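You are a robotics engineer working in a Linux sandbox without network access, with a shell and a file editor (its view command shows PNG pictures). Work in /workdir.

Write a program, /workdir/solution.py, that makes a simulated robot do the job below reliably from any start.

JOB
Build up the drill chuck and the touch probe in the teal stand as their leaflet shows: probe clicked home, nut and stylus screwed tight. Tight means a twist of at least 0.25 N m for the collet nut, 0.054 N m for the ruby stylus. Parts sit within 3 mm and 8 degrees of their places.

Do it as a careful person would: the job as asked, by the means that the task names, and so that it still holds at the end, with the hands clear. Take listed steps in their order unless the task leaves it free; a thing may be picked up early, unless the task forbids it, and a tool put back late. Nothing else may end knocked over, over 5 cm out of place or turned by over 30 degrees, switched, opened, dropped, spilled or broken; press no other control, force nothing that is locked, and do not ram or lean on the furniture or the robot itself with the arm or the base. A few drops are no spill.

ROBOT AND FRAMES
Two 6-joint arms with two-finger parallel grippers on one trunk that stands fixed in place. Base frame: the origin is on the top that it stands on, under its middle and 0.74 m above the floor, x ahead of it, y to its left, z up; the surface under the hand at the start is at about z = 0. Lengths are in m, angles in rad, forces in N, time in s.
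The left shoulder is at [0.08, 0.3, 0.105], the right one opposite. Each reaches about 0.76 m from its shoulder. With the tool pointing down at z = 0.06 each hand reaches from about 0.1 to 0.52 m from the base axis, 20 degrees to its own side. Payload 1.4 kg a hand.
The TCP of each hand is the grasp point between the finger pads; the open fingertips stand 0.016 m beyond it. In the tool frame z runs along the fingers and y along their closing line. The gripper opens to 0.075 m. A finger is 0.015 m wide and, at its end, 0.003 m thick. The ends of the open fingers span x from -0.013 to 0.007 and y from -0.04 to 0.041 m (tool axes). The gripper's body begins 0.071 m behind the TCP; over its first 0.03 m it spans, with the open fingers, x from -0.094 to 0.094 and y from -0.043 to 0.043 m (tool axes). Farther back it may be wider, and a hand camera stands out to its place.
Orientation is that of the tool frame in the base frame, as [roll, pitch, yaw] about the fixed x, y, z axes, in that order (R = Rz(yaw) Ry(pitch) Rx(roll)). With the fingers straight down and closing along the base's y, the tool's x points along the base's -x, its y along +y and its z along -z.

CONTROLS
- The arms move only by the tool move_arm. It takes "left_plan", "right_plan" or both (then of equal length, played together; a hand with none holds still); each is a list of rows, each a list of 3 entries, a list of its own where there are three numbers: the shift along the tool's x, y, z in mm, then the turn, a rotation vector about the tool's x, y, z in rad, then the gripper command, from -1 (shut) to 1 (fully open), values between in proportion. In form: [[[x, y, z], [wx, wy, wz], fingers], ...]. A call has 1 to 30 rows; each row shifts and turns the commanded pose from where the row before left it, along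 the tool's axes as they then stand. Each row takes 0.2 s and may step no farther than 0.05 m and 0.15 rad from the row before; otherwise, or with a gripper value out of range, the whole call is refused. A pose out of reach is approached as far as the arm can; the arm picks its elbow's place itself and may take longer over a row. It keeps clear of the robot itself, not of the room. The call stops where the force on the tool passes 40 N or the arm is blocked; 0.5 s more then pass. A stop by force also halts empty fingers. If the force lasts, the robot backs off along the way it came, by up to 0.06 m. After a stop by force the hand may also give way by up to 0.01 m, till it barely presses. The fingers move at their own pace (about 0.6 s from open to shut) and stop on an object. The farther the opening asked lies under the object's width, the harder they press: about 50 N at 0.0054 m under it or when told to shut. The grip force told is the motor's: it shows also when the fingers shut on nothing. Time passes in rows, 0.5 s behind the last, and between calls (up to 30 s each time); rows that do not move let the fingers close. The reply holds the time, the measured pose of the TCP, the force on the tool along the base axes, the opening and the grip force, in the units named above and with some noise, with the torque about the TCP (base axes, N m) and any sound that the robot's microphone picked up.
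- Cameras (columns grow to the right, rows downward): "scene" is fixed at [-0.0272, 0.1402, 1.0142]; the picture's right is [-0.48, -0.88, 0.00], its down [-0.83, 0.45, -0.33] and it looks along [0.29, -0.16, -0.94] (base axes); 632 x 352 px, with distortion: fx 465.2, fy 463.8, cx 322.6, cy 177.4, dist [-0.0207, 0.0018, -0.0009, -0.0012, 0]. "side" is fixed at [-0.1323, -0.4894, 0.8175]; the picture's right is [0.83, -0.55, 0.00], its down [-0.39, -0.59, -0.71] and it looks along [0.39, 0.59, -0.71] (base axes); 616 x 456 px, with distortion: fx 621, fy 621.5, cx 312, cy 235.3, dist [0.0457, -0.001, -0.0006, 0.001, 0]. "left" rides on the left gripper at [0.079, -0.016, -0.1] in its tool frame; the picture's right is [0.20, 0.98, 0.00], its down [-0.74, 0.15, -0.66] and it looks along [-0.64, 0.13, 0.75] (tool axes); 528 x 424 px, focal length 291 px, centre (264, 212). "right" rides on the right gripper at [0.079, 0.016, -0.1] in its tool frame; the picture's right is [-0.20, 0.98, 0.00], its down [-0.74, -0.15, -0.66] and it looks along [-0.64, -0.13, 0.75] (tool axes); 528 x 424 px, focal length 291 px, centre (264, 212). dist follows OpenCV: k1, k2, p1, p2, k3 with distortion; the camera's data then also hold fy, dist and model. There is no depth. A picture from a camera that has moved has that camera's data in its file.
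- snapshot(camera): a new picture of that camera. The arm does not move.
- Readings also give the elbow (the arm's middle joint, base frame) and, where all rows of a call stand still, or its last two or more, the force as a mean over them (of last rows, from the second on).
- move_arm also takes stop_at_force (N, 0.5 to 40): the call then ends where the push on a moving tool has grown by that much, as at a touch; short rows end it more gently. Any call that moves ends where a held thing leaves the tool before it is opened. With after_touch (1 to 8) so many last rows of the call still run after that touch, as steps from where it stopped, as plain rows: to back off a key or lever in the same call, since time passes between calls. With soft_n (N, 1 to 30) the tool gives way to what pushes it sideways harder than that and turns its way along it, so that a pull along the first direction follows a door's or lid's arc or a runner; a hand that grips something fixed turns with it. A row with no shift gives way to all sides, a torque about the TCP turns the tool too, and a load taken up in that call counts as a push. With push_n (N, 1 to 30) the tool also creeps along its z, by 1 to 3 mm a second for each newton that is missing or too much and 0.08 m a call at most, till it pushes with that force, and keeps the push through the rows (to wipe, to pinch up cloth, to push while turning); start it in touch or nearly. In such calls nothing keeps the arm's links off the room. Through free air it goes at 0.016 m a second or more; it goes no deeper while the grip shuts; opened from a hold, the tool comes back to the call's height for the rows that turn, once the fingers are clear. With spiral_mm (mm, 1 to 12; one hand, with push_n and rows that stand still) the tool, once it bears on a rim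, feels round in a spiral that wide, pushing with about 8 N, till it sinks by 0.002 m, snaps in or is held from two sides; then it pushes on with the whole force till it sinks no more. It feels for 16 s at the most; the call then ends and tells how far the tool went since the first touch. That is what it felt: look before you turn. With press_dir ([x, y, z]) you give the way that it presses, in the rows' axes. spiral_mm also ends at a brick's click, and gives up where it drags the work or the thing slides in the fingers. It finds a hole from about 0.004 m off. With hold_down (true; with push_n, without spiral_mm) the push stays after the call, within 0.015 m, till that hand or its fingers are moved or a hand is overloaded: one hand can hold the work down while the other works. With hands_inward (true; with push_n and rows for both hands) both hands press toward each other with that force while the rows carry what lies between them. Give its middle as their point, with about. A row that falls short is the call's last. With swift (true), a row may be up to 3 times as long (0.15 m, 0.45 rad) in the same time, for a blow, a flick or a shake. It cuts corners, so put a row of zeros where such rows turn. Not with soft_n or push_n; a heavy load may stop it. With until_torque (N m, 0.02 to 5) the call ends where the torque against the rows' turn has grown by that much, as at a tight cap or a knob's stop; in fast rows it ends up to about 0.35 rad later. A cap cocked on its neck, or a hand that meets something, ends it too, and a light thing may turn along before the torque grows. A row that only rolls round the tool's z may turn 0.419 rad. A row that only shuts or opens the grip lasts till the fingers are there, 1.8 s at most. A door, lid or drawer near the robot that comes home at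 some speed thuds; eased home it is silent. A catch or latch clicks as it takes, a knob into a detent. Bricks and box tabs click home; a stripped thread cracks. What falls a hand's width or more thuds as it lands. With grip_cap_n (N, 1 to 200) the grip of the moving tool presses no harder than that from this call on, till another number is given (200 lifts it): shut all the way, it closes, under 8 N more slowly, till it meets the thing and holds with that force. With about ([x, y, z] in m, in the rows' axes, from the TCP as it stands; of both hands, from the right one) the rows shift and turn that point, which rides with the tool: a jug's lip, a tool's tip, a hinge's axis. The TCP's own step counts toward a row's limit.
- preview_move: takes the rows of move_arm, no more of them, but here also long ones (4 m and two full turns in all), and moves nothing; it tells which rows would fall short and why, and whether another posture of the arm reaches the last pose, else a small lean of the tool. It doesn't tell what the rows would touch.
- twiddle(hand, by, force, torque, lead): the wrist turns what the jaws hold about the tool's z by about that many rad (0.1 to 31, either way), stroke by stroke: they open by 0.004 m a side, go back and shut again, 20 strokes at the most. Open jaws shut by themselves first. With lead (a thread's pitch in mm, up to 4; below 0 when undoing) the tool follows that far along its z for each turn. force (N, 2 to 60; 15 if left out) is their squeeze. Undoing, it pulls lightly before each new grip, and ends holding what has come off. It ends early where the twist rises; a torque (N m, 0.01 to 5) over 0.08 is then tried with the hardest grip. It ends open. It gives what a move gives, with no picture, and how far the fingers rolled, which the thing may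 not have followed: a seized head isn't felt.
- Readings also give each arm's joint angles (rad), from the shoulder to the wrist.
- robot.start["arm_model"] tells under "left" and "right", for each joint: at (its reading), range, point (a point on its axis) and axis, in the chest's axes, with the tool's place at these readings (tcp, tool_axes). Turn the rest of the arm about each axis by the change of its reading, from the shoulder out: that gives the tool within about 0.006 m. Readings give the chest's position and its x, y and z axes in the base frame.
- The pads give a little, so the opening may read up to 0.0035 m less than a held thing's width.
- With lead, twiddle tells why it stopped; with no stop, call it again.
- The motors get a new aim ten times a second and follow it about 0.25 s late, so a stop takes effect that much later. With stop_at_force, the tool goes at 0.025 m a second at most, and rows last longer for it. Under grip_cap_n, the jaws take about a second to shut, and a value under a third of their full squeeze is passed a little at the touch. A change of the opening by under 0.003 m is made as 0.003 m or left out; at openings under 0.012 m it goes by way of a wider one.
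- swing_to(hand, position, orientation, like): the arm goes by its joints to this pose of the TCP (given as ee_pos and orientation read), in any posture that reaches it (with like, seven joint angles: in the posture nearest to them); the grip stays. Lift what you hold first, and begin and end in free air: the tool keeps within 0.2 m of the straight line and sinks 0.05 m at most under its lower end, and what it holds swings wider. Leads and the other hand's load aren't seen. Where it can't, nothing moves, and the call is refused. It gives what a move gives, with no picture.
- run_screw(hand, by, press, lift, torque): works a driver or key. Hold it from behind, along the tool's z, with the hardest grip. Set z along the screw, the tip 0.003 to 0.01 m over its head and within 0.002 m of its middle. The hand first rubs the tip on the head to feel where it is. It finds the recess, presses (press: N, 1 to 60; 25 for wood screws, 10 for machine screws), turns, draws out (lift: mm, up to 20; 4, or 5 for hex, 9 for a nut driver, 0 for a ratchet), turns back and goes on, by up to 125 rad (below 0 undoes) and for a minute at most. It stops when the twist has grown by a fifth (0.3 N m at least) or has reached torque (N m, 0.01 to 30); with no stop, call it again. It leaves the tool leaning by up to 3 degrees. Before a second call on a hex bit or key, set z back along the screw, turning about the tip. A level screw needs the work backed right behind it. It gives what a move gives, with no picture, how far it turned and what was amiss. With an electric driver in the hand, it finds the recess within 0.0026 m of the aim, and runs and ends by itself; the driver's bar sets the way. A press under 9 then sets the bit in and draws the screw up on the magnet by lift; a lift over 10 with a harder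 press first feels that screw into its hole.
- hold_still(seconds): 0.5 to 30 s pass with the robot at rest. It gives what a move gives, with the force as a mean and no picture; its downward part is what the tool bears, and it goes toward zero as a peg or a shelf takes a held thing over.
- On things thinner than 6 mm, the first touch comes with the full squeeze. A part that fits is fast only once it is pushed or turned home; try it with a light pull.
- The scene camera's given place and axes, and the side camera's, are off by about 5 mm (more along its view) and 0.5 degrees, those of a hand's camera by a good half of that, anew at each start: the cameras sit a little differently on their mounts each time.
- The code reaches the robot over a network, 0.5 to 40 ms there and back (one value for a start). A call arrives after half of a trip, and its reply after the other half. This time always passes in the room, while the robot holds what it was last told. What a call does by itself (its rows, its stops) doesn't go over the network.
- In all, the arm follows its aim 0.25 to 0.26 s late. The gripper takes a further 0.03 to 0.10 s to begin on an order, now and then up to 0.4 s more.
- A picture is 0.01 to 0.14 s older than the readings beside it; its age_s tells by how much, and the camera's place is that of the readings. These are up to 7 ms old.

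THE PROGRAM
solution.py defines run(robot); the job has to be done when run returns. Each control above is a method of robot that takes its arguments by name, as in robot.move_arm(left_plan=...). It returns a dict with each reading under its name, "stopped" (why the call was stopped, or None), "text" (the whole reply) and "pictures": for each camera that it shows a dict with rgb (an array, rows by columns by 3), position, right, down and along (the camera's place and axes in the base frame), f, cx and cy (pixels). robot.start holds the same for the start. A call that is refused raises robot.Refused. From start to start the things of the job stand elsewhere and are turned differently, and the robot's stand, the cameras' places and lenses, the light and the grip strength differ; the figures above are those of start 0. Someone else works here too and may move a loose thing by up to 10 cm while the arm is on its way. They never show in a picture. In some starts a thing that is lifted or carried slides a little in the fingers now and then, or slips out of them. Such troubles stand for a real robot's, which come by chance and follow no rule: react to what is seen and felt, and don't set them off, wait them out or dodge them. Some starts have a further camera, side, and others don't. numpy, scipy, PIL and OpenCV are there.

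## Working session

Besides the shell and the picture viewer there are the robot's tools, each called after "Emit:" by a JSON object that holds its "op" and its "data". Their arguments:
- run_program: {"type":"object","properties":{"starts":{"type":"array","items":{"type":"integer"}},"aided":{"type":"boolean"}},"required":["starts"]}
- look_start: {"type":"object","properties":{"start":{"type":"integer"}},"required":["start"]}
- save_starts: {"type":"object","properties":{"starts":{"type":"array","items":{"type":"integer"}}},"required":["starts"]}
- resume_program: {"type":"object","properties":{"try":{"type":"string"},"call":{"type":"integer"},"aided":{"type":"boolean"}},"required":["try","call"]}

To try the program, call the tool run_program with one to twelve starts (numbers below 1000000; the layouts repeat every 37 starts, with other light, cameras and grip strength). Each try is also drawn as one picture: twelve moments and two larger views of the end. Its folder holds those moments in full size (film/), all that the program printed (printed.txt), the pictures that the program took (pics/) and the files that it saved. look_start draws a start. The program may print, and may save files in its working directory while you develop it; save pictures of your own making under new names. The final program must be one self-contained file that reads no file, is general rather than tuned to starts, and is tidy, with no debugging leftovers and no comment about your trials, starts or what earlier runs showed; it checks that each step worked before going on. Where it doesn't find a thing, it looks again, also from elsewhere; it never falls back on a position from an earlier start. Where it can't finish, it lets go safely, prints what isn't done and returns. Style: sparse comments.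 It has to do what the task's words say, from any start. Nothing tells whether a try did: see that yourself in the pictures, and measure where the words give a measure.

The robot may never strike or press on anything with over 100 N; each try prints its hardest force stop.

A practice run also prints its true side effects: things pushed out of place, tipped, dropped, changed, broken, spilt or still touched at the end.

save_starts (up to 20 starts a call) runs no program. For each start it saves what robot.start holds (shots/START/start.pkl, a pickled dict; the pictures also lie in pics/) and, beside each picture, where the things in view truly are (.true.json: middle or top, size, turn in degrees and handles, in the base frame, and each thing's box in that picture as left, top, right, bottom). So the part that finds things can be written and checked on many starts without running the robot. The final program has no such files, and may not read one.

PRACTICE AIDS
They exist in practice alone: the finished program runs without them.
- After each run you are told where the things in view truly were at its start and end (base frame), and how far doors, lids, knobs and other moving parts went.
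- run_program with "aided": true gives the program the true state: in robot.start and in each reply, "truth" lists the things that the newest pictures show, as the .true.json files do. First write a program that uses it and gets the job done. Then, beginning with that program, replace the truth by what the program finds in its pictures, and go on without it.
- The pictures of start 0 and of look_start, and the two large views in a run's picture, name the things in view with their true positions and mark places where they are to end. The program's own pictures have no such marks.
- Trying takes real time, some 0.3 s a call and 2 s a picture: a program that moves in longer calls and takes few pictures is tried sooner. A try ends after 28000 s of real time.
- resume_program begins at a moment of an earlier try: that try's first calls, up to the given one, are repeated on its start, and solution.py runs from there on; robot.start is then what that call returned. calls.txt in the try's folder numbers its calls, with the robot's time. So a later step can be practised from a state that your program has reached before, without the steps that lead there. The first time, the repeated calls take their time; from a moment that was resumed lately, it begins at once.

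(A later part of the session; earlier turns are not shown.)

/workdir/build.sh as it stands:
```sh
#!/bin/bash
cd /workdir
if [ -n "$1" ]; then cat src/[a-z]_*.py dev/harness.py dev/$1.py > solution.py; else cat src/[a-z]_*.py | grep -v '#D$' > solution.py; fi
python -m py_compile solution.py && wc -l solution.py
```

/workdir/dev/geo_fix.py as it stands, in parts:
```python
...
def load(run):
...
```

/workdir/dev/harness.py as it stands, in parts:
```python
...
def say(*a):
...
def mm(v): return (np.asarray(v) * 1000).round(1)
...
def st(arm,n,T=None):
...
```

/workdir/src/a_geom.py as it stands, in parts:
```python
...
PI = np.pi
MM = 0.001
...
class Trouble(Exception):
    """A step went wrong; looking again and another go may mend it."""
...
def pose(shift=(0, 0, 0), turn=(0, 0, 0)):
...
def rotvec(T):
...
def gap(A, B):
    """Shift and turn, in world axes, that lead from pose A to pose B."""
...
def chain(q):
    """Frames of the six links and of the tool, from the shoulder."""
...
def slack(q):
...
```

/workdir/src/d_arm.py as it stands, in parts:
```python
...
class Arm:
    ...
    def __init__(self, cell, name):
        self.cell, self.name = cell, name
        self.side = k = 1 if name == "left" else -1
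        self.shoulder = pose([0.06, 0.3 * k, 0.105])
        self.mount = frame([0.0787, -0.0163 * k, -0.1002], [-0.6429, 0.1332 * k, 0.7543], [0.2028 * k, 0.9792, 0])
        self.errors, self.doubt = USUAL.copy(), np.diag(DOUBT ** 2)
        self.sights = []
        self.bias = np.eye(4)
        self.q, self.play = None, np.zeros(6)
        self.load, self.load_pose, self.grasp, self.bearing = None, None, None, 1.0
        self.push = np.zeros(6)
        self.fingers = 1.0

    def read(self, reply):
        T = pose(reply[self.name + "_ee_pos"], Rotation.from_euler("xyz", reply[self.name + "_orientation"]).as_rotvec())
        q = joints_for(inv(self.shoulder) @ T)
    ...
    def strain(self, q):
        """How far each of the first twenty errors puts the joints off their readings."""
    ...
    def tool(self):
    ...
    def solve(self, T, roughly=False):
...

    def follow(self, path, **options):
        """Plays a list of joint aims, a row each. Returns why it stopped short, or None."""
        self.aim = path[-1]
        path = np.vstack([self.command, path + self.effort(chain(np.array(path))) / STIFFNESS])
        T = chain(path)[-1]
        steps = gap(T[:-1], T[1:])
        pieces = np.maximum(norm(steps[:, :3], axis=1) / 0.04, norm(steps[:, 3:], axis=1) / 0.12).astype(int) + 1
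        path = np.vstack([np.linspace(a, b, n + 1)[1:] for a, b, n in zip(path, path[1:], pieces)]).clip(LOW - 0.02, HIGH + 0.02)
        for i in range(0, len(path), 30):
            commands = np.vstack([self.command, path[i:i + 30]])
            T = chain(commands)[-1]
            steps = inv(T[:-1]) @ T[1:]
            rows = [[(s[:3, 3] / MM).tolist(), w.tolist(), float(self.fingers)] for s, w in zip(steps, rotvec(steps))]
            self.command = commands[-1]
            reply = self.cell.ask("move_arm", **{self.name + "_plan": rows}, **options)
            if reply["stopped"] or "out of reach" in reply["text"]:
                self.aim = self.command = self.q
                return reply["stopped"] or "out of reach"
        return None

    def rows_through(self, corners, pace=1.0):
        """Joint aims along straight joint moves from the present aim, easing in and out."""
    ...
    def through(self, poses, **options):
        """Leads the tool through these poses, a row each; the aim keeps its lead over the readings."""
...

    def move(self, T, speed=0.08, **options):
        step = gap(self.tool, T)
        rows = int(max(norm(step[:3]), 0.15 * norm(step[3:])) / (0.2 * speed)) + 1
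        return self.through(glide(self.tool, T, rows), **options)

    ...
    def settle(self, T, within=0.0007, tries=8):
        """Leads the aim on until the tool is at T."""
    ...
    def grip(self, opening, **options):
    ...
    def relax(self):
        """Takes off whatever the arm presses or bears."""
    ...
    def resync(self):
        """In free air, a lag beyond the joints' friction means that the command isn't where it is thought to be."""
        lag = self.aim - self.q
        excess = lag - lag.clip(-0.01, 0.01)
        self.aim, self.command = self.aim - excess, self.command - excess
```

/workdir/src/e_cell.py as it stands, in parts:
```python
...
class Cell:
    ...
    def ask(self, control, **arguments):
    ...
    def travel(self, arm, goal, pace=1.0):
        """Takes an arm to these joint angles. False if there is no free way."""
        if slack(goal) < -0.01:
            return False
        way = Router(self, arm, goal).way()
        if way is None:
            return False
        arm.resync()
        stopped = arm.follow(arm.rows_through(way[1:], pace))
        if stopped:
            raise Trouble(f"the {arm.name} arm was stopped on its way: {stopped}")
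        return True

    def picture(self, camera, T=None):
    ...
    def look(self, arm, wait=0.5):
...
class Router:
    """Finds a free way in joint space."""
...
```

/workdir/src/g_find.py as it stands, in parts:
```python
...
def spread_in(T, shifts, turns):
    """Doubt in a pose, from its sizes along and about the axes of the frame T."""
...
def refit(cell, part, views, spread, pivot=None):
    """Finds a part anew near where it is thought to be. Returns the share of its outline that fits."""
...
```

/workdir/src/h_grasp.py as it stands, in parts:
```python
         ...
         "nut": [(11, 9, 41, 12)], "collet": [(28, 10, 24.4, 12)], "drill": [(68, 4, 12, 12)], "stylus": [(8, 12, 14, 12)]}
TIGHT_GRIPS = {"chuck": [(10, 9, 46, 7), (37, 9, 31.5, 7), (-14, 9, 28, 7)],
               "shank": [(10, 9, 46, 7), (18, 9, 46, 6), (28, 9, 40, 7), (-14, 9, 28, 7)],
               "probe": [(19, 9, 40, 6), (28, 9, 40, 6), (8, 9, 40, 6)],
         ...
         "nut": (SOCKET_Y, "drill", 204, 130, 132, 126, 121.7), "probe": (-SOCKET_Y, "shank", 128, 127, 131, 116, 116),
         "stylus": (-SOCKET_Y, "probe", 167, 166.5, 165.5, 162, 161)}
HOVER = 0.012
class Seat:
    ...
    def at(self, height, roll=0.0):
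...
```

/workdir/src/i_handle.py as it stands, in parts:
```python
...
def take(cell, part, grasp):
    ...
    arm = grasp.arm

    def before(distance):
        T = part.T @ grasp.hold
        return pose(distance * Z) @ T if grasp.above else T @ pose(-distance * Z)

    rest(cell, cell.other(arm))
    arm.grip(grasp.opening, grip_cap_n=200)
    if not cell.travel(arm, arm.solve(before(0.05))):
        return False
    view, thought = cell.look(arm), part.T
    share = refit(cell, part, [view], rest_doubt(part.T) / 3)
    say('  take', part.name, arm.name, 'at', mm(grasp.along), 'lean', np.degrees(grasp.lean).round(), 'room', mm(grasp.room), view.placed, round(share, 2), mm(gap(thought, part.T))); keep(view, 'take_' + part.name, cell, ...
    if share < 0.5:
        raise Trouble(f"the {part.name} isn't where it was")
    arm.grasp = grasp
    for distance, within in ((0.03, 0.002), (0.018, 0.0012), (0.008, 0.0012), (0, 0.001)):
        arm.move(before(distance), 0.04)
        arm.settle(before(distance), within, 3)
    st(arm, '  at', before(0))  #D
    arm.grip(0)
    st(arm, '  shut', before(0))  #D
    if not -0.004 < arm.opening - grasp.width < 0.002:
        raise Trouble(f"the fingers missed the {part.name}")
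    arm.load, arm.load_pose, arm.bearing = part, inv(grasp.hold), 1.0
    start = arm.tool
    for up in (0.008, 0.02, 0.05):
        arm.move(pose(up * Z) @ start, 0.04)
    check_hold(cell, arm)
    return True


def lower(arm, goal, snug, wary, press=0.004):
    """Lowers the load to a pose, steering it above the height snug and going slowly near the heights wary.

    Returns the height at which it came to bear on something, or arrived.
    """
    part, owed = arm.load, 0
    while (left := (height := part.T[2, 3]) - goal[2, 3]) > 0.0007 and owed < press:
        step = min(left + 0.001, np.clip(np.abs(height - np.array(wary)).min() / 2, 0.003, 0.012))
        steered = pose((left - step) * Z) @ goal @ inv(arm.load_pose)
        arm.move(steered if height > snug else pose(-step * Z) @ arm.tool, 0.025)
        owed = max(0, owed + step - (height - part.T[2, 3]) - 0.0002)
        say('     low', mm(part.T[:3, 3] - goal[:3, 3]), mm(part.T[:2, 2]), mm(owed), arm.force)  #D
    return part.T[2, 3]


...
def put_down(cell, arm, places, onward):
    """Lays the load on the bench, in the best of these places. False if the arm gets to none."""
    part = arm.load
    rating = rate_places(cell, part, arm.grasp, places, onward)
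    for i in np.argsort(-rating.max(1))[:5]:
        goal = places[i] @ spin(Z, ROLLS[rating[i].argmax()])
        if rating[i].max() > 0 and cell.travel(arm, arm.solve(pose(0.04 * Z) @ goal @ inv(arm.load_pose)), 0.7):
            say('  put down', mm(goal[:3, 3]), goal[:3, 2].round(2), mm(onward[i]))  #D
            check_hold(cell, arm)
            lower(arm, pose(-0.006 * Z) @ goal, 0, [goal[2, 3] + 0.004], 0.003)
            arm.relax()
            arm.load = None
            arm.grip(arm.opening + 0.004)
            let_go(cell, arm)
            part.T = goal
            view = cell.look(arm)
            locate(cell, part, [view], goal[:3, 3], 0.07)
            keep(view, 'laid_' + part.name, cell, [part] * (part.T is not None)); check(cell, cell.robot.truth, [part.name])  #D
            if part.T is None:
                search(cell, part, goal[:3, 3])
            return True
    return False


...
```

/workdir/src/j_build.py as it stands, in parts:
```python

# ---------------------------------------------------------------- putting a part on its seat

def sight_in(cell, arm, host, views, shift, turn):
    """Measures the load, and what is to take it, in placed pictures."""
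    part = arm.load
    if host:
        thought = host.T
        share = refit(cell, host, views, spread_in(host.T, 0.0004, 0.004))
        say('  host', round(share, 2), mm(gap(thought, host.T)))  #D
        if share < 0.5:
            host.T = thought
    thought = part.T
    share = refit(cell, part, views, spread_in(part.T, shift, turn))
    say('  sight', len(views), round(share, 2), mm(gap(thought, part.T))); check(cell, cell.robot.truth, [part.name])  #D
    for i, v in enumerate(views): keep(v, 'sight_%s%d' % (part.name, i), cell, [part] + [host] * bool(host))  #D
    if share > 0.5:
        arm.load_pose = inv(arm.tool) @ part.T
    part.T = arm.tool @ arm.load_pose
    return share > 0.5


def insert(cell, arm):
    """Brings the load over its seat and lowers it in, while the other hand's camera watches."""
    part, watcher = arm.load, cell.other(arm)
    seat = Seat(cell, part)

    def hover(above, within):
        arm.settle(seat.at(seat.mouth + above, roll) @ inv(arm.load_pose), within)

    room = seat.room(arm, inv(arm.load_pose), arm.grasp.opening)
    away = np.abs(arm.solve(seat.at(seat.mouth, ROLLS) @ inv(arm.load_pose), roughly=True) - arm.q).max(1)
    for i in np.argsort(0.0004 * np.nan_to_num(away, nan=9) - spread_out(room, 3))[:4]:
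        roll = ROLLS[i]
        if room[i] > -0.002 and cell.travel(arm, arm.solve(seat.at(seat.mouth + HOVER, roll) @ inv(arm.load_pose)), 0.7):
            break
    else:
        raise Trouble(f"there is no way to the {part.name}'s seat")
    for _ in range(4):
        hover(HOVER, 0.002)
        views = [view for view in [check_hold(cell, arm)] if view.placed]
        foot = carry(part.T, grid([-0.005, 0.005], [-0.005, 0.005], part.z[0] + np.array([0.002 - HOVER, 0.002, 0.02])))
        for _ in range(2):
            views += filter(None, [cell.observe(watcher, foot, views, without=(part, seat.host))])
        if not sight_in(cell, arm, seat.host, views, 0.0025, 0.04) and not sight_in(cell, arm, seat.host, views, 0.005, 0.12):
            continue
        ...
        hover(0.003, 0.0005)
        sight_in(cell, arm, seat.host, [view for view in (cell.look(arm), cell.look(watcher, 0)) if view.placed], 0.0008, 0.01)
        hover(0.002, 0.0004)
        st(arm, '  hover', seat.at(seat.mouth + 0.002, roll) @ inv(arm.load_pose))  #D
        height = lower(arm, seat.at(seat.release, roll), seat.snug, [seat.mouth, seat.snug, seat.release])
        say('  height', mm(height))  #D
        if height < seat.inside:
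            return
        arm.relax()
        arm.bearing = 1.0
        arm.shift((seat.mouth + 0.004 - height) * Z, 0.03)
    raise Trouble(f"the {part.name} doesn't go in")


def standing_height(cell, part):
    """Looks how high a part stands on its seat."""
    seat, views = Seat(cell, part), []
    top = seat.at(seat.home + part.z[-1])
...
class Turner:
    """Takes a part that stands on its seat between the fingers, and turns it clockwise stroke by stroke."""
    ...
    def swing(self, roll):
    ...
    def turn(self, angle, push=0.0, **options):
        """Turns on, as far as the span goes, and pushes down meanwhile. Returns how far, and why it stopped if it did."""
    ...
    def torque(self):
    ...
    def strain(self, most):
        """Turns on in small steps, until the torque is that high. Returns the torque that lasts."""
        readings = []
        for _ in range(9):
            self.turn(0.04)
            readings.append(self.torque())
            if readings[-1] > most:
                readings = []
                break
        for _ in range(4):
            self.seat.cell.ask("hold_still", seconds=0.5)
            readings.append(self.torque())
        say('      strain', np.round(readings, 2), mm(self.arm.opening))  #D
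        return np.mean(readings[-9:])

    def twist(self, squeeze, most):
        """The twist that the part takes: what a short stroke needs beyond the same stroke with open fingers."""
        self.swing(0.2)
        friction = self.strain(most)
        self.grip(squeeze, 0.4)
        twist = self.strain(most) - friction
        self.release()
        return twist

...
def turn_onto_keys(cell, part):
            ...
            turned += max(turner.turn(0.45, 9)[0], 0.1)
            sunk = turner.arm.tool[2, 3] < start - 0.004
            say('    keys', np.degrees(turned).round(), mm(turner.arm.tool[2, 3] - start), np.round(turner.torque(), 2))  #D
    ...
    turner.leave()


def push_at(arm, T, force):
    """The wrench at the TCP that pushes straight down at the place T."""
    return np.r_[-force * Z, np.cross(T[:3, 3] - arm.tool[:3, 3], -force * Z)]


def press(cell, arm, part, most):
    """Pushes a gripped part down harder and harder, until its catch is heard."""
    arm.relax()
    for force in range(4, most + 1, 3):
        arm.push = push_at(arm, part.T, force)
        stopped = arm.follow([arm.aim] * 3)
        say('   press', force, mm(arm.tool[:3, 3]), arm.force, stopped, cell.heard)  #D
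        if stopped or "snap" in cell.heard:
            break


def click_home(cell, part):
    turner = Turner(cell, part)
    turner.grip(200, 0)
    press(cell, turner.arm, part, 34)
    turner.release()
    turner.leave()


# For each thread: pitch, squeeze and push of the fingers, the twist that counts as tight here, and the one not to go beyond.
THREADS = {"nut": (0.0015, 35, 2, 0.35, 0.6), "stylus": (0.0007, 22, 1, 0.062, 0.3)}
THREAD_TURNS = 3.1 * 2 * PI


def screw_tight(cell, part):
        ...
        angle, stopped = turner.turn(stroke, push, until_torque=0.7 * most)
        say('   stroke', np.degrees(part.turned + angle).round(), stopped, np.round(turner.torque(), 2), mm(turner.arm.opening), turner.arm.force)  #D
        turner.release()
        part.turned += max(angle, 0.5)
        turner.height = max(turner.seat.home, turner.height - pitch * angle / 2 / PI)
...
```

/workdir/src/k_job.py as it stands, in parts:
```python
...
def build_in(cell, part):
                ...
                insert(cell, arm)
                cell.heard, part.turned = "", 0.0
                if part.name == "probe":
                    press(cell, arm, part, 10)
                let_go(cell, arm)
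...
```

View /workdir/tmp/m.png

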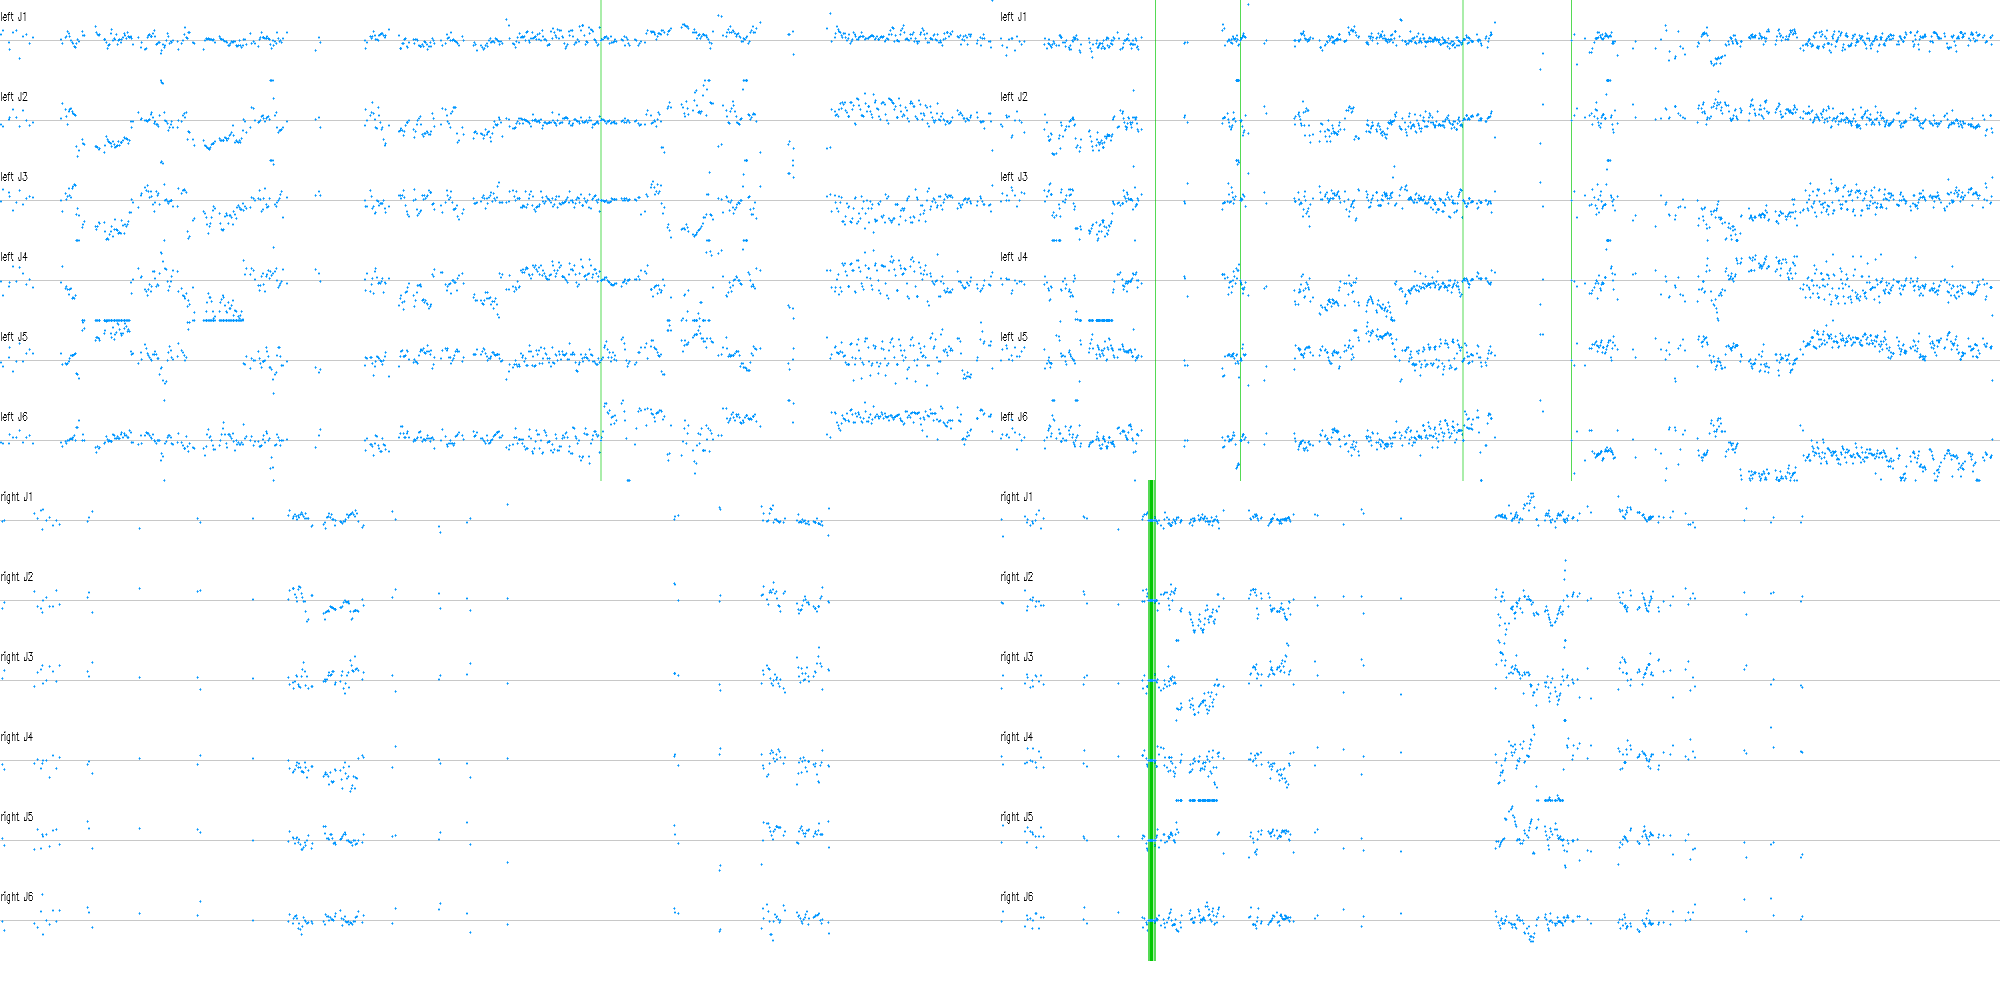

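```bash
cd /workdir && for s in 20 10 13; do echo "== $s"; awk '/===== probe/{f=1} /===== stylus/{f=0} f' runs/030_start$s/dev.txt | awk '/hover tcp/{f=1} f' | grep -vE "^     fit|leaflet" | head -20 | cut -c1-150; done; echo; awk '/===== nut/{f=1} /===== probe/{f=0} f' runs/030_start13/dev.txt | awk '/hover tcp/{f=1} f' | cut -c1-150 | tail -32;  awk '/===== stylus/{f=1} f' runs/030_start13/dev.txt | grep -E "stroke|strain|twist"| cut -c1-150 | tail -8
```

```text
== 20
  hover tcp [ -0.9 -50.6 148.9] miss [ 0.3 -0.  -0.9 -0.6  0.9 -0.2] lag [ 5.3  2.6  1.3  3.7 -4.1 -1.1] [-1.6  0.1 -2.2] F [ 0.   0.2 -1.4] open 38.9
     low [ 0.6  1.8 13.4] [-1.9 -3.3] 1.3 [ 0.1  0.5 -0.9]
     low [ 0.3  1.  12. ] [-1.6 -2.5] 2.7 [3.  3.2 2.2]
     low [ 0.4  0.8 11.5] [-3. -5.] 5.0 [2.8 2.8 1.1]
  height 127.5
   press 4 [ -0.2 -51.1 142.7] [-1.   0.7  2.2] None 
   press 7 [ -0.5 -51.1 139.9] [-0.3  0.8  5.5] None 
   press 10 [  0.  -51.7 139.4] [0.3 2.  6.4] None 
  standing 2 [(np.float64(0.78), np.float64(121.3)), (np.float64(0.78), np.float64(121.3))] [  0.2 -47.3 121.3] [6.4 7.3]
    probe true [  0.  -47.5 137. ] 0 -118.0 mine-true (array([0.3, 0.4, 0.8]), 1)
TROUBLE probe 1076.6 the left arm was stopped on its way: out of reach
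 search probe [ 0.0002 -0.0473  0.1213]
    probe true [  0.  -47.5 137. ] 0 -118.0 mine-true (array([0.6, 0.3, 0.6]), 0)
    stylus true [   4.  -210.5   47. ] 0 -90.0 mine-true (array([ 0.3, -0.2,  0.4]), 0)
  standing 0 [(0.0, np.float64(116.0)), (0.0, np.float64(120.0))] [  0.7 -47.2 116. ] [0. 0.]
    probe true [  0.  -47.5 137. ] 0 -118.0 mine-true (array([ 0.7,  0.3, -4.5]), 0)
  standing 2 [(np.float64(0.85), np.float64(121.5)), (np.float64(0.85), np.float64(121.5))] [  0.2 -46.9 121.5] [ 1.4 -6.9]
    probe true [  0.  -47.5 137. ] 0 -118.0 mine-true (array([0.2, 0.5, 1. ]), 0)
  turner left lean 18.0 span 130.0
   press 4 [ -2.1 -43.7 150.6] [-0.2  1.5  2.3] None 
== 10
  hover tcp [ -1.3 -46.9 148.3] miss [-0.2 -0.1 -1.1  5.   2.3 -4. ] lag [ 2.1  8.4 -5.6 -0.9  6.1 -2.8] [ 0.9 -0.1 -0.4] F [ 0.   0.1 -5.9] open 38.9
     low [ 0.2  0.6 13. ] [-1.5 -1.4] 0.7 [ 0.5 -0.3 -4.8]
     low [-0.4  0.7 10.6] [3.5 1.3] 1.1 [ 1.2 -2.  -2.3]
     low [-0.3  0.7 10. ] [2.8 6.3] 3.3 [-1.   1.3  1.7]
     low [-0.3  0.7  9.5] [ 1.7 16.5] 5.6 [-1.1  1.8  1.8]
  height 125.5
   press 4 [ -3.2 -46.9 141.5] [ 2.2 -3.3  3.6] None 
   press 7 [ -4.1 -47.3 138.8] [ 2.2 -3.   3.7] None 
   press 10 [ -4.3 -48.3 137.8] [ 2.5 -2.6  6.9] None 
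  standing 1 [(np.float64(0.83), np.float64(121.6)), (np.float64(0.8), np.float64(121.7))] [ -0.4 -46.7 121.6] [17.9 10.1]
    probe true [  0.  -46.5 137. ] 2 178.0 mine-true (array([-0.1, -0.1,  1.1]), 1)
  turner left lean 18.0 span 120.0
   press 4 [ -3.4 -42.4 150. ] [ 2.1 -1.5  5.6] None 
   press 7 [ -3.7 -42.6 149.8] [ 1.3 -0.7  8.1] None 
   press 10 [ -3.6 -42.8 149.3] [1.4 0.3 7.2] None 
   press 13 [ -4.  -42.9 148.5] [ 0.2  1.  11.5] None 
   press 16 [ -4.3 -42.8 145.3] [ 1.5 -0.9 11.6] None heard: snap
  standing 1 [(np.float64(0.89), np.float64(115.9)), (np.float64(0.9), np.float64(116.0))] [  0.3 -47.4 116. ] [-11.3   8.9]
    probe true [ -1.  -47.5 132. ] 1 178.0 mine-true (array([1.1, 0.2, 0.5]), 1)
== 13
  hover tcp [ -2.6 -50.5 148.8] miss [ 0.1  0.1  1.   1.7 -3.9 -4.8] lag [  3.    1.7  -1.8  10.2 -14.    5.9] [ 0.1 -1.6 -2. ] F [-0.1 -0.9 -4.1] ope
     low [ 1.  -0.5 12.9] [ 2.9 -0.9] 2.7 [-0.6 -1.3  0.6]
     low [ 1.3 -0.5 12.9] [-5.9 -0.5] 5.5 [ 0.  -0.3 -2.2]
  height 128.9
   press 4 [ -2.7 -50.  147.2] [0.4 2.  2.4] None 
   press 7 [ -2.6 -49.8 144.7] [2.6 2.1 5.3] None 
   press 10 [ -3.2 -49.  145.9] [-0.1  1.3  0.5] stopped in row 3 (right hand): the arm was blocked; the commanded pose is now the measured one 
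  standing 1 [(np.float64(0.91), np.float64(121.3)), (np.float64(0.91), np.float64(121.4))] [  0.5 -47.7 121.3] [14.7 -1.6]
    probe true [  1.  -47.5 136. ] 2 -84.0 mine-true (array([-0.3, -0.3,  1.8]), 1)
  turner left lean 18.0 span 100.0
   press 4 [ -3.7 -45.2 150.4] [ 1.3 -0.1  5.3] None 
   press 7 [ -3.6 -45.3 150.4] [-0.2 -1.8  7.8] None 
   press 10 [ -3.5 -45.1 150.3] [-0.3 -1.3 10.3] None 
   press 13 [ -3.5 -45.1 149.8] [ 0.4  0.  12.7] None 
   press 16 [ -3.8 -45.  146.4] [-1.  -0.6 11.9] None heard: snap
  standing 1 [(np.float64(0.9), np.float64(116.1)), (np.float64(0.9), np.float64(116.1))] [  0.9 -47.  116.1] [16.2  5.1]
    probe true [  1.  -47.5 132. ] 2 -84.0 mine-true (array([0.2, 0.6, 0.6]), 1)

     low [0.4 0.4 1.3] [-6.   0.3] 3.7 [ 0.3 -0.1  3.5]
     low [0.2 0.4 1.3] [-9.1  0.4] 5.9 [0.2 0.2 6.2]
  height 127.3
  standing 2 [(np.float64(0.86), np.float64(126.7)), (np.float64(0.85), np.float64(126.7))] [  0.5  47.5 126.7] [-1.2  3.6]
    nut true [  0.   46.5 138. ] 0 -81.0 mine-true (array([0.5, 1. , 0.2]), 0)
  turner left lean 26.0 span 110.0
   stroke 110.0 None 0.07 41.2 [-1.5 -0.7  0.1]
   stroke 219.0 None 0.08 41.2 [ 0.1 -0.6  0.1]
   stroke 329.0 None 0.11 40.4 [-2.4 -2.6 -0.3]
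   stroke 438.0 None 0.08 41.2 [ 0.4 -1.1  0. ]
   stroke 548.0 None 0.12 41.2 [-1.4 -1.5  0.3]
   stroke 657.0 None 0.09 40.4 [-2.3 -2.7  0.9]
   stroke 767.0 None 0.04 41.2 [-2.7 -0.6  1.3]
   stroke 876.0 None 0.07 40.8 [-1.  -0.6  1.4]
   stroke 986.0 None 0.12 40.8 [-1.6 -3.3 -0.2]
   stroke 1094.0 None 0.23 41.2 [-0.7 -2.7  2.6]
   stroke 1101.0 stopped in row 3 (left hand): the torque grew by the amount asked; the commanded pose is now the measured one -0.0 40.4 [-0.3  0.2  0
      strain [-0.   -0.03  0.04  0.05  0.07  0.05  0.02  0.03  0.04  0.04  0.03  0.04  0.01] 51.2
      strain [0.16 0.46 0.48 0.45 0.46 0.48 0.5  0.44 0.31 0.15 0.14 0.15 0.16] 40.8
   twist 0.276 
    probe true [-170.  -128.5   20. ] 90 -56.0 mine-true (array([ 0. ,  0.6, -0.5]), 91)
    chuck true [ 0.  46.5 71. ] 0 -92.0 mine-true (array([0. , 0.3, 0.4]), 0)
    nut true [  0.   46.5 133. ] 0 -99.0 mine-true (array([0.5, 1. , 5.2]), 0)
   stroke 1131.0 stopped in row 3 (left hand): the torque grew by the amount asked; the commanded pose is now the measured one 0.07 40.4 [ 0.1 -0.2  0
      strain [ 0.11  0.1  -0.    0.04  0.06  0.04  0.07 -0.08  0.1   0.03  0.03  0.07  0.03] 51.2
      strain [0.47 0.46 0.45 0.42] 40.8
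   twist 0.412 
    probe true [-170.  -128.5   20. ] 90 -56.0 mine-true (array([ 0. ,  0.6, -0.5]), 91)
    chuck true [ 0.  46.5 71. ] 0 -92.0 mine-true (array([0. , 0.3, 0.4]), 0)
    nut true [  0.   46.5 133. ] 0 -101.0 mine-true (array([0.5, 1. , 5.2]), 0)
  standing 1 [(np.float64(0.77), np.float64(122.5)), (np.float64(0.76), np.float64(122.7))] [  0.1  47.3 122.5] [0.4 0.6]
    nut true [  0.   46.5 133. ] 0 -101.0 mine-true (array([0.1, 0.8, 1. ]), 0)
   stroke 801.0 None 0.12 13.2 [-2.7 -1.1  0.4]
   stroke 880.0 None 0.1 13.6 [-2.5 -3.5 -0.5]
   stroke 960.0 None 0.15 14.0 [-2.9 -3.4 -0.5]
   stroke 1040.0 None 0.01 13.2 [ 0.2 -0.6  0. ]
   stroke 1119.0 None 0.26 13.6 [-2.9 -4.2  0.4]
      strain [ 0.09  0.09  0.09 -0.13  0.14  0.08  0.1  -0.09  0.14  0.07  0.12  0.03  0.06] 24.4
      strain [0.16 0.15 0.14 0.13] 13.2
   twist 0.073 
```

```bash
cd /workdir && python - <<'EOF'
def sub(p,*pairs):
    s=open(p).read()
    for a,b in pairs:
        assert s.count(a)==1,(p,a,s.count(a))
        s=s.replace(a,b)
    open(p,'w').write(s)
sub('src/h_grasp.py',('(37, 9, 31.5, 7), (-14, 9, 28, 7)]','(37, 9, 31.5, 7), (-14, 9, 29.5, 7)]'),('(28, 9, 40, 7), (-14, 9, 28, 7)]','(28, 9, 40, 7), (-14, 9, 29.5, 7)]'),
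 ('(128, 127, 131, 116, 116)'[1:-1],'128, 127, 125, 116, 116'),('167, 166.5, 165.5, 162, 161','167, 166.5, 165, 162, 161'))
sub('src/d_arm.py',
('''        self.fingers = 1.0

''','''        self.fingers = 1.0
        self.unsent = np.zeros(3)

'''),
('''    def follow(self, path, **options):''','''    def row(self, A, B):
        """The row from one commanded pose to the next. Shifts are taken in tenths of a mm, so the rest is carried on."""
        wanted = B[:3, 3] - A[:3, 3] + self.unsent
        shift = (wanted @ A[:3, :3] / MM).round(1)
        self.unsent = wanted - A[:3, :3] @ shift * MM
        return [shift.tolist(), rotvec(inv(A) @ B).tolist(), float(self.fingers)]

    def follow(self, path, **options):'''),
('''            steps = inv(T[:-1]) @ T[1:]
            rows = [[(s[:3, 3] / MM).tolist(), w.tolist(), float(self.fingers)] for s, w in zip(steps, rotvec(steps))]
            self.command = commands[-1]
            reply = self.cell.ask("move_arm", **{self.name + "_plan": rows}, **options)
''','''            self.command = commands[-1]
            reply = self.cell.ask("move_arm", **{self.name + "_plan": list(map(self.row, T, T[1:]))}, **options)
'''),
('''    def move(self, T, speed=0.08, **options):''','''    def reaches(self, T):
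        """Whether the robot's own control, which keeps a margin round its body, lets the tool go straight to T."""
        q = self.solve(np.array([self.tool, T]))
        if slack(q).min() < -0.025:
            return False
        step = inv(chain(self.command)[-1]) @ chain(self.command + q[1] - q[0])[-1]
        row = [(step[:3, 3] / MM).tolist(), rotvec(step).tolist(), float(self.fingers)]
        return "fall short" not in self.cell.ask("preview_move", **{self.name + "_plan": [row]})["text"]

    def move(self, T, speed=0.08, **options):'''),
('''        """In free air, a lag beyond the joints' friction means that the command isn't where it is thought to be."""
        lag = self.aim - self.q
        excess = lag - lag.clip(-0.01, 0.01)
''','''        """In free air, a lag beyond the joints' friction means that the command isn't where it is thought to be."""
        lag = self.aim - self.q - 0.003 * self.play
        excess = lag - lag.clip(-0.01, 0.01) * (1 if self.load else 0.7)
'''))
sub('src/e_cell.py',
('''        if slack(goal) < -0.01:
            return False
        way = Router(self, arm, goal).way()
        if way is None:
            return False
        arm.resync()
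        stopped = arm.follow(arm.rows_through(way[1:], pace))
        if stopped:
            raise Trouble(f"the {arm.name} arm was stopped on its way: {stopped}")
        return True
''','''        for _ in range(3 * (slack(goal) > -0.01)):
            way = Router(self, arm, goal).way()
            if way is None:
                break
            stopped = arm.follow(arm.rows_through(way[1:], pace))
            if not stopped:
                arm.resync()
                return True
            say('  travel stopped', arm.name, stopped)  #D
            if stopped != "out of reach":
                raise Trouble(f"the {arm.name} arm was stopped on its way: {stopped}")
        return False
'''))
sub('src/i_handle.py',
('''    if not cell.travel(arm, arm.solve(before(0.05))):
        return False
''','''    if not cell.travel(arm, arm.solve(before(0.05))) or not arm.reaches(before(-0.003)):
        say('  no way to take', part.name, arm.name, mm(grasp.along), np.degrees(grasp.lean).round())  #D
        return False
'''),
('''        arm.settle(before(distance), within, 3)
    st(arm''','''        arm.settle(before(distance), within, 3)
        if norm(gap(arm.tool, before(distance))[:3]) > 0.004:
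            st(arm, '  held up', before(distance))  #D
            arm.move(before(0.05), 0.04)
            return False
    st(arm'''),
('''        if rating[i].max() > 0 and cell.travel(arm, arm.solve(pose(0.04 * Z) @ goal @ inv(arm.load_pose)), 0.7):
''','''        T = goal @ inv(arm.load_pose)
        if rating[i].max() > 0 and cell.travel(arm, arm.solve(pose(0.04 * Z) @ T), 0.7) and arm.reaches(pose(-0.01 * Z) @ T):
'''))
sub('src/j_build.py',
('''    part = arm.load
    if host:
        thought = host.T
        share = refit(cell, host, views, spread_in(host.T, 0.0004, 0.004))
        say('  host', round(share, 2), mm(gap(thought, host.T)))  #D
        if share < 0.5:
            host.T = thought
''','''    part, rise = arm.load, 0
    if host:
        thought = host.T
        share = refit(cell, host, views, spread_in(host.T, 0.0004, 0.004))
        say('  host', round(share, 2), mm(gap(thought, host.T)))  #D
        if share < 0.5:
            host.T = thought
        rise = host.T[2, 3] - thought[2, 3]
        host.T = pose(-rise * Z) @ host.T
'''),
('''        arm.load_pose = inv(arm.tool) @ part.T
    part.T = arm.tool @ arm.load_pose
    return share > 0.5
''','''        arm.load_pose = inv(arm.tool) @ pose(-rise * Z) @ part.T
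    part.T = arm.tool @ arm.load_pose
    return share > 0.5


def push_at(arm, T, force):
    """The wrench at the TCP that pushes straight down at the place T."""
    return np.r_[-force * Z, np.cross(T[:3, 3] - arm.tool[:3, 3], -force * Z)]


def wiggle(arm, seat, force):
    """Pushes the load down while its aim spirals out and in again, so that a spigot on the rim finds the bore."""
    arm.relax()
    arm.push = push_at(arm, arm.load.T, force)
    centre = seat.at(arm.load.T[2, 3])[:3, 3] - arm.load.T[:3, 3]
    a = np.linspace(0, 6 * PI, 26)[:, None]
    arm.through(pose(centre + 0.004 * np.sin(a / 6) * (np.cos(a) * X + np.sin(a) * Y)) @ arm.tool)
    say('  wiggled', mm(arm.load.T[:3, 3] - seat.at(0)[:3, 3]), arm.force)  #D
    arm.relax()
'''),
('''def push_at(arm, T, force):
    """The wrench at the TCP that pushes straight down at the place T."""
    return np.r_[-force * Z, np.cross(T[:3, 3] - arm.tool[:3, 3], -force * Z)]


def press(''','def press('),
('''    room = seat.room(arm, inv(arm.load_pose), arm.grasp.opening)
''','''    def sight_again(shift, turn):
        sight_in(cell, arm, seat.host, [view for view in (cell.look(arm), cell.look(watcher, 0)) if view.placed], shift, turn)

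    room = seat.room(arm, inv(arm.load_pose), arm.grasp.opening)
'''),
('''        sight_in(cell, arm, seat.host, [view for view in (cell.look(arm), cell.look(watcher, 0)) if view.placed], 0.0008, 0.01)
''','''        sight_again(0.0008, 0.01)
'''),
('''        height = lower(arm, seat.at(seat.release, roll), seat.snug, [seat.mouth, seat.snug, seat.release])
        say('  height', mm(height))  #D
        if height < seat.inside:
            return
        arm.relax()
        arm.bearing = 1.0
        arm.shift((seat.mouth + 0.004 - height) * Z, 0.03)
''','''        lower(arm, seat.at(seat.release, roll), seat.snug, [seat.mouth, seat.snug, seat.release])
        say('  height', mm(part.T[2, 3]))  #D
        if part.name in SPIGOT_PUSH or part.T[2, 3] > seat.inside:
            wiggle(arm, seat, SPIGOT_PUSH.get(part.name, 3))
        if part.name in SPIGOT_PUSH:
            sight_again(0.0015, 0.025)
            say('  height', mm(part.T[:3, 3] - seat.at(0)[:3, 3]))  #D
        if part.T[2, 3] < seat.inside:
            return
        arm.relax()
        arm.bearing = 1.0
        arm.shift((seat.mouth + 0.004 - part.T[2, 3]) * Z, 0.03)
'''),
('''# ---------------------------------------------------------------- putting a part on its seat
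''','''# ---------------------------------------------------------------- putting a part on its seat

# Parts with a short spigot, which would topple if they were let go on the rim, and the push that seats it.
SPIGOT_PUSH = {"probe": 9, "stylus": 3}

'''),
('''        """Turns on in small steps, until the torque is that high. Returns the torque that lasts."""
        readings = []
        for _ in range(9):
            self.turn(0.04)
            readings.append(self.torque())
            if readings[-1] > most:
                readings = []
                break
        for _ in range(4):
''','''        """Turns on in small steps, until the torque is that high. Returns the torques felt."""
        readings = [0]
        while len(readings) < 11 and readings[-1] < most:
            self.turn(0.04)
            readings.append(self.torque())
        for _ in range(3):
'''),
('''        return np.mean(readings[-9:])''','''        return readings[1:]'''),
('''        friction = self.strain(most)
        self.grip(squeeze, 0.4)
        twist = self.strain(most) - friction
''','''        friction = np.median(self.strain(most))
        self.grip(squeeze, 0.4)
        twist = np.convolve(self.strain(most), np.ones(4) / 4, "valid").max() - friction
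'''),
('self.swing(0.2)\n','self.swing(0.2)\n'),
('start - 0.004','start - 0.0065'),
('''def press(cell, arm, part, most):
    """Pushes a gripped part down harder and harder, until its catch is heard."""
    arm.relax()
    for force in range(4, most + 1, 3):
        arm.push = push_at(arm, part.T, force)
        stopped = arm.follow([arm.aim] * 3)
        say('   press', force, mm(arm.tool[:3, 3]), arm.force, stopped, cell.heard)  #D
        if stopped or "snap" in cell.heard:
            break


def click_home(cell, part):
    turner = Turner(cell, part)
    turner.grip(200, 0)
    press(cell, turner.arm, part, 34)
''','''def click_home(cell, part):
    """Pushes a part down harder and harder, until its catch is heard."""
    turner = Turner(cell, part)
    turner.grip(200, 0)
    arm = turner.arm
    for force in range(4, 35, 3):
        arm.push = push_at(arm, part.T, force)
        stopped = arm.follow([arm.aim] * 3)
        say('   press', force, mm(arm.tool[:3, 3]), arm.force, stopped, cell.heard)  #D
        if stopped or "snap" in cell.heard:
            break
'''),
('''(0.0015, 35, 2, 0.35, 0.6), "stylus": (0.0007, 22, 1, 0.062, 0.3)}
THREAD_TURNS = 3.1''','''(0.0015, 42, 2, 0.38, 0.6), "stylus": (0.0007, 22, 1, 0.08, 0.3)}
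THREAD_TURNS = 3.25'''),
)
sub('src/i_handle.py',('''    """Lowers the load to a pose, steering it above the height snug and going slowly near the heights wary.

    Returns the height at which it came to bear on something, or arrived.
    """''','''    """Lowers the load to a pose or till it bears, steering it above the height snug and going slowly near the heights wary."""'''),
('''arm.force)  #D
    return part.T[2, 3]
''','''arm.force)  #D
'''))
sub('src/k_job.py',('''                insert(cell, arm)
                cell.heard, part.turned = "", 0.0
                if part.name == "probe":
                    press(cell, arm, part, 10)
''','''                cell.heard, part.turned = "", 0.0
                insert(cell, arm)
'''))
EOF
./build.sh x0
```

```text
2043 solution.py
```

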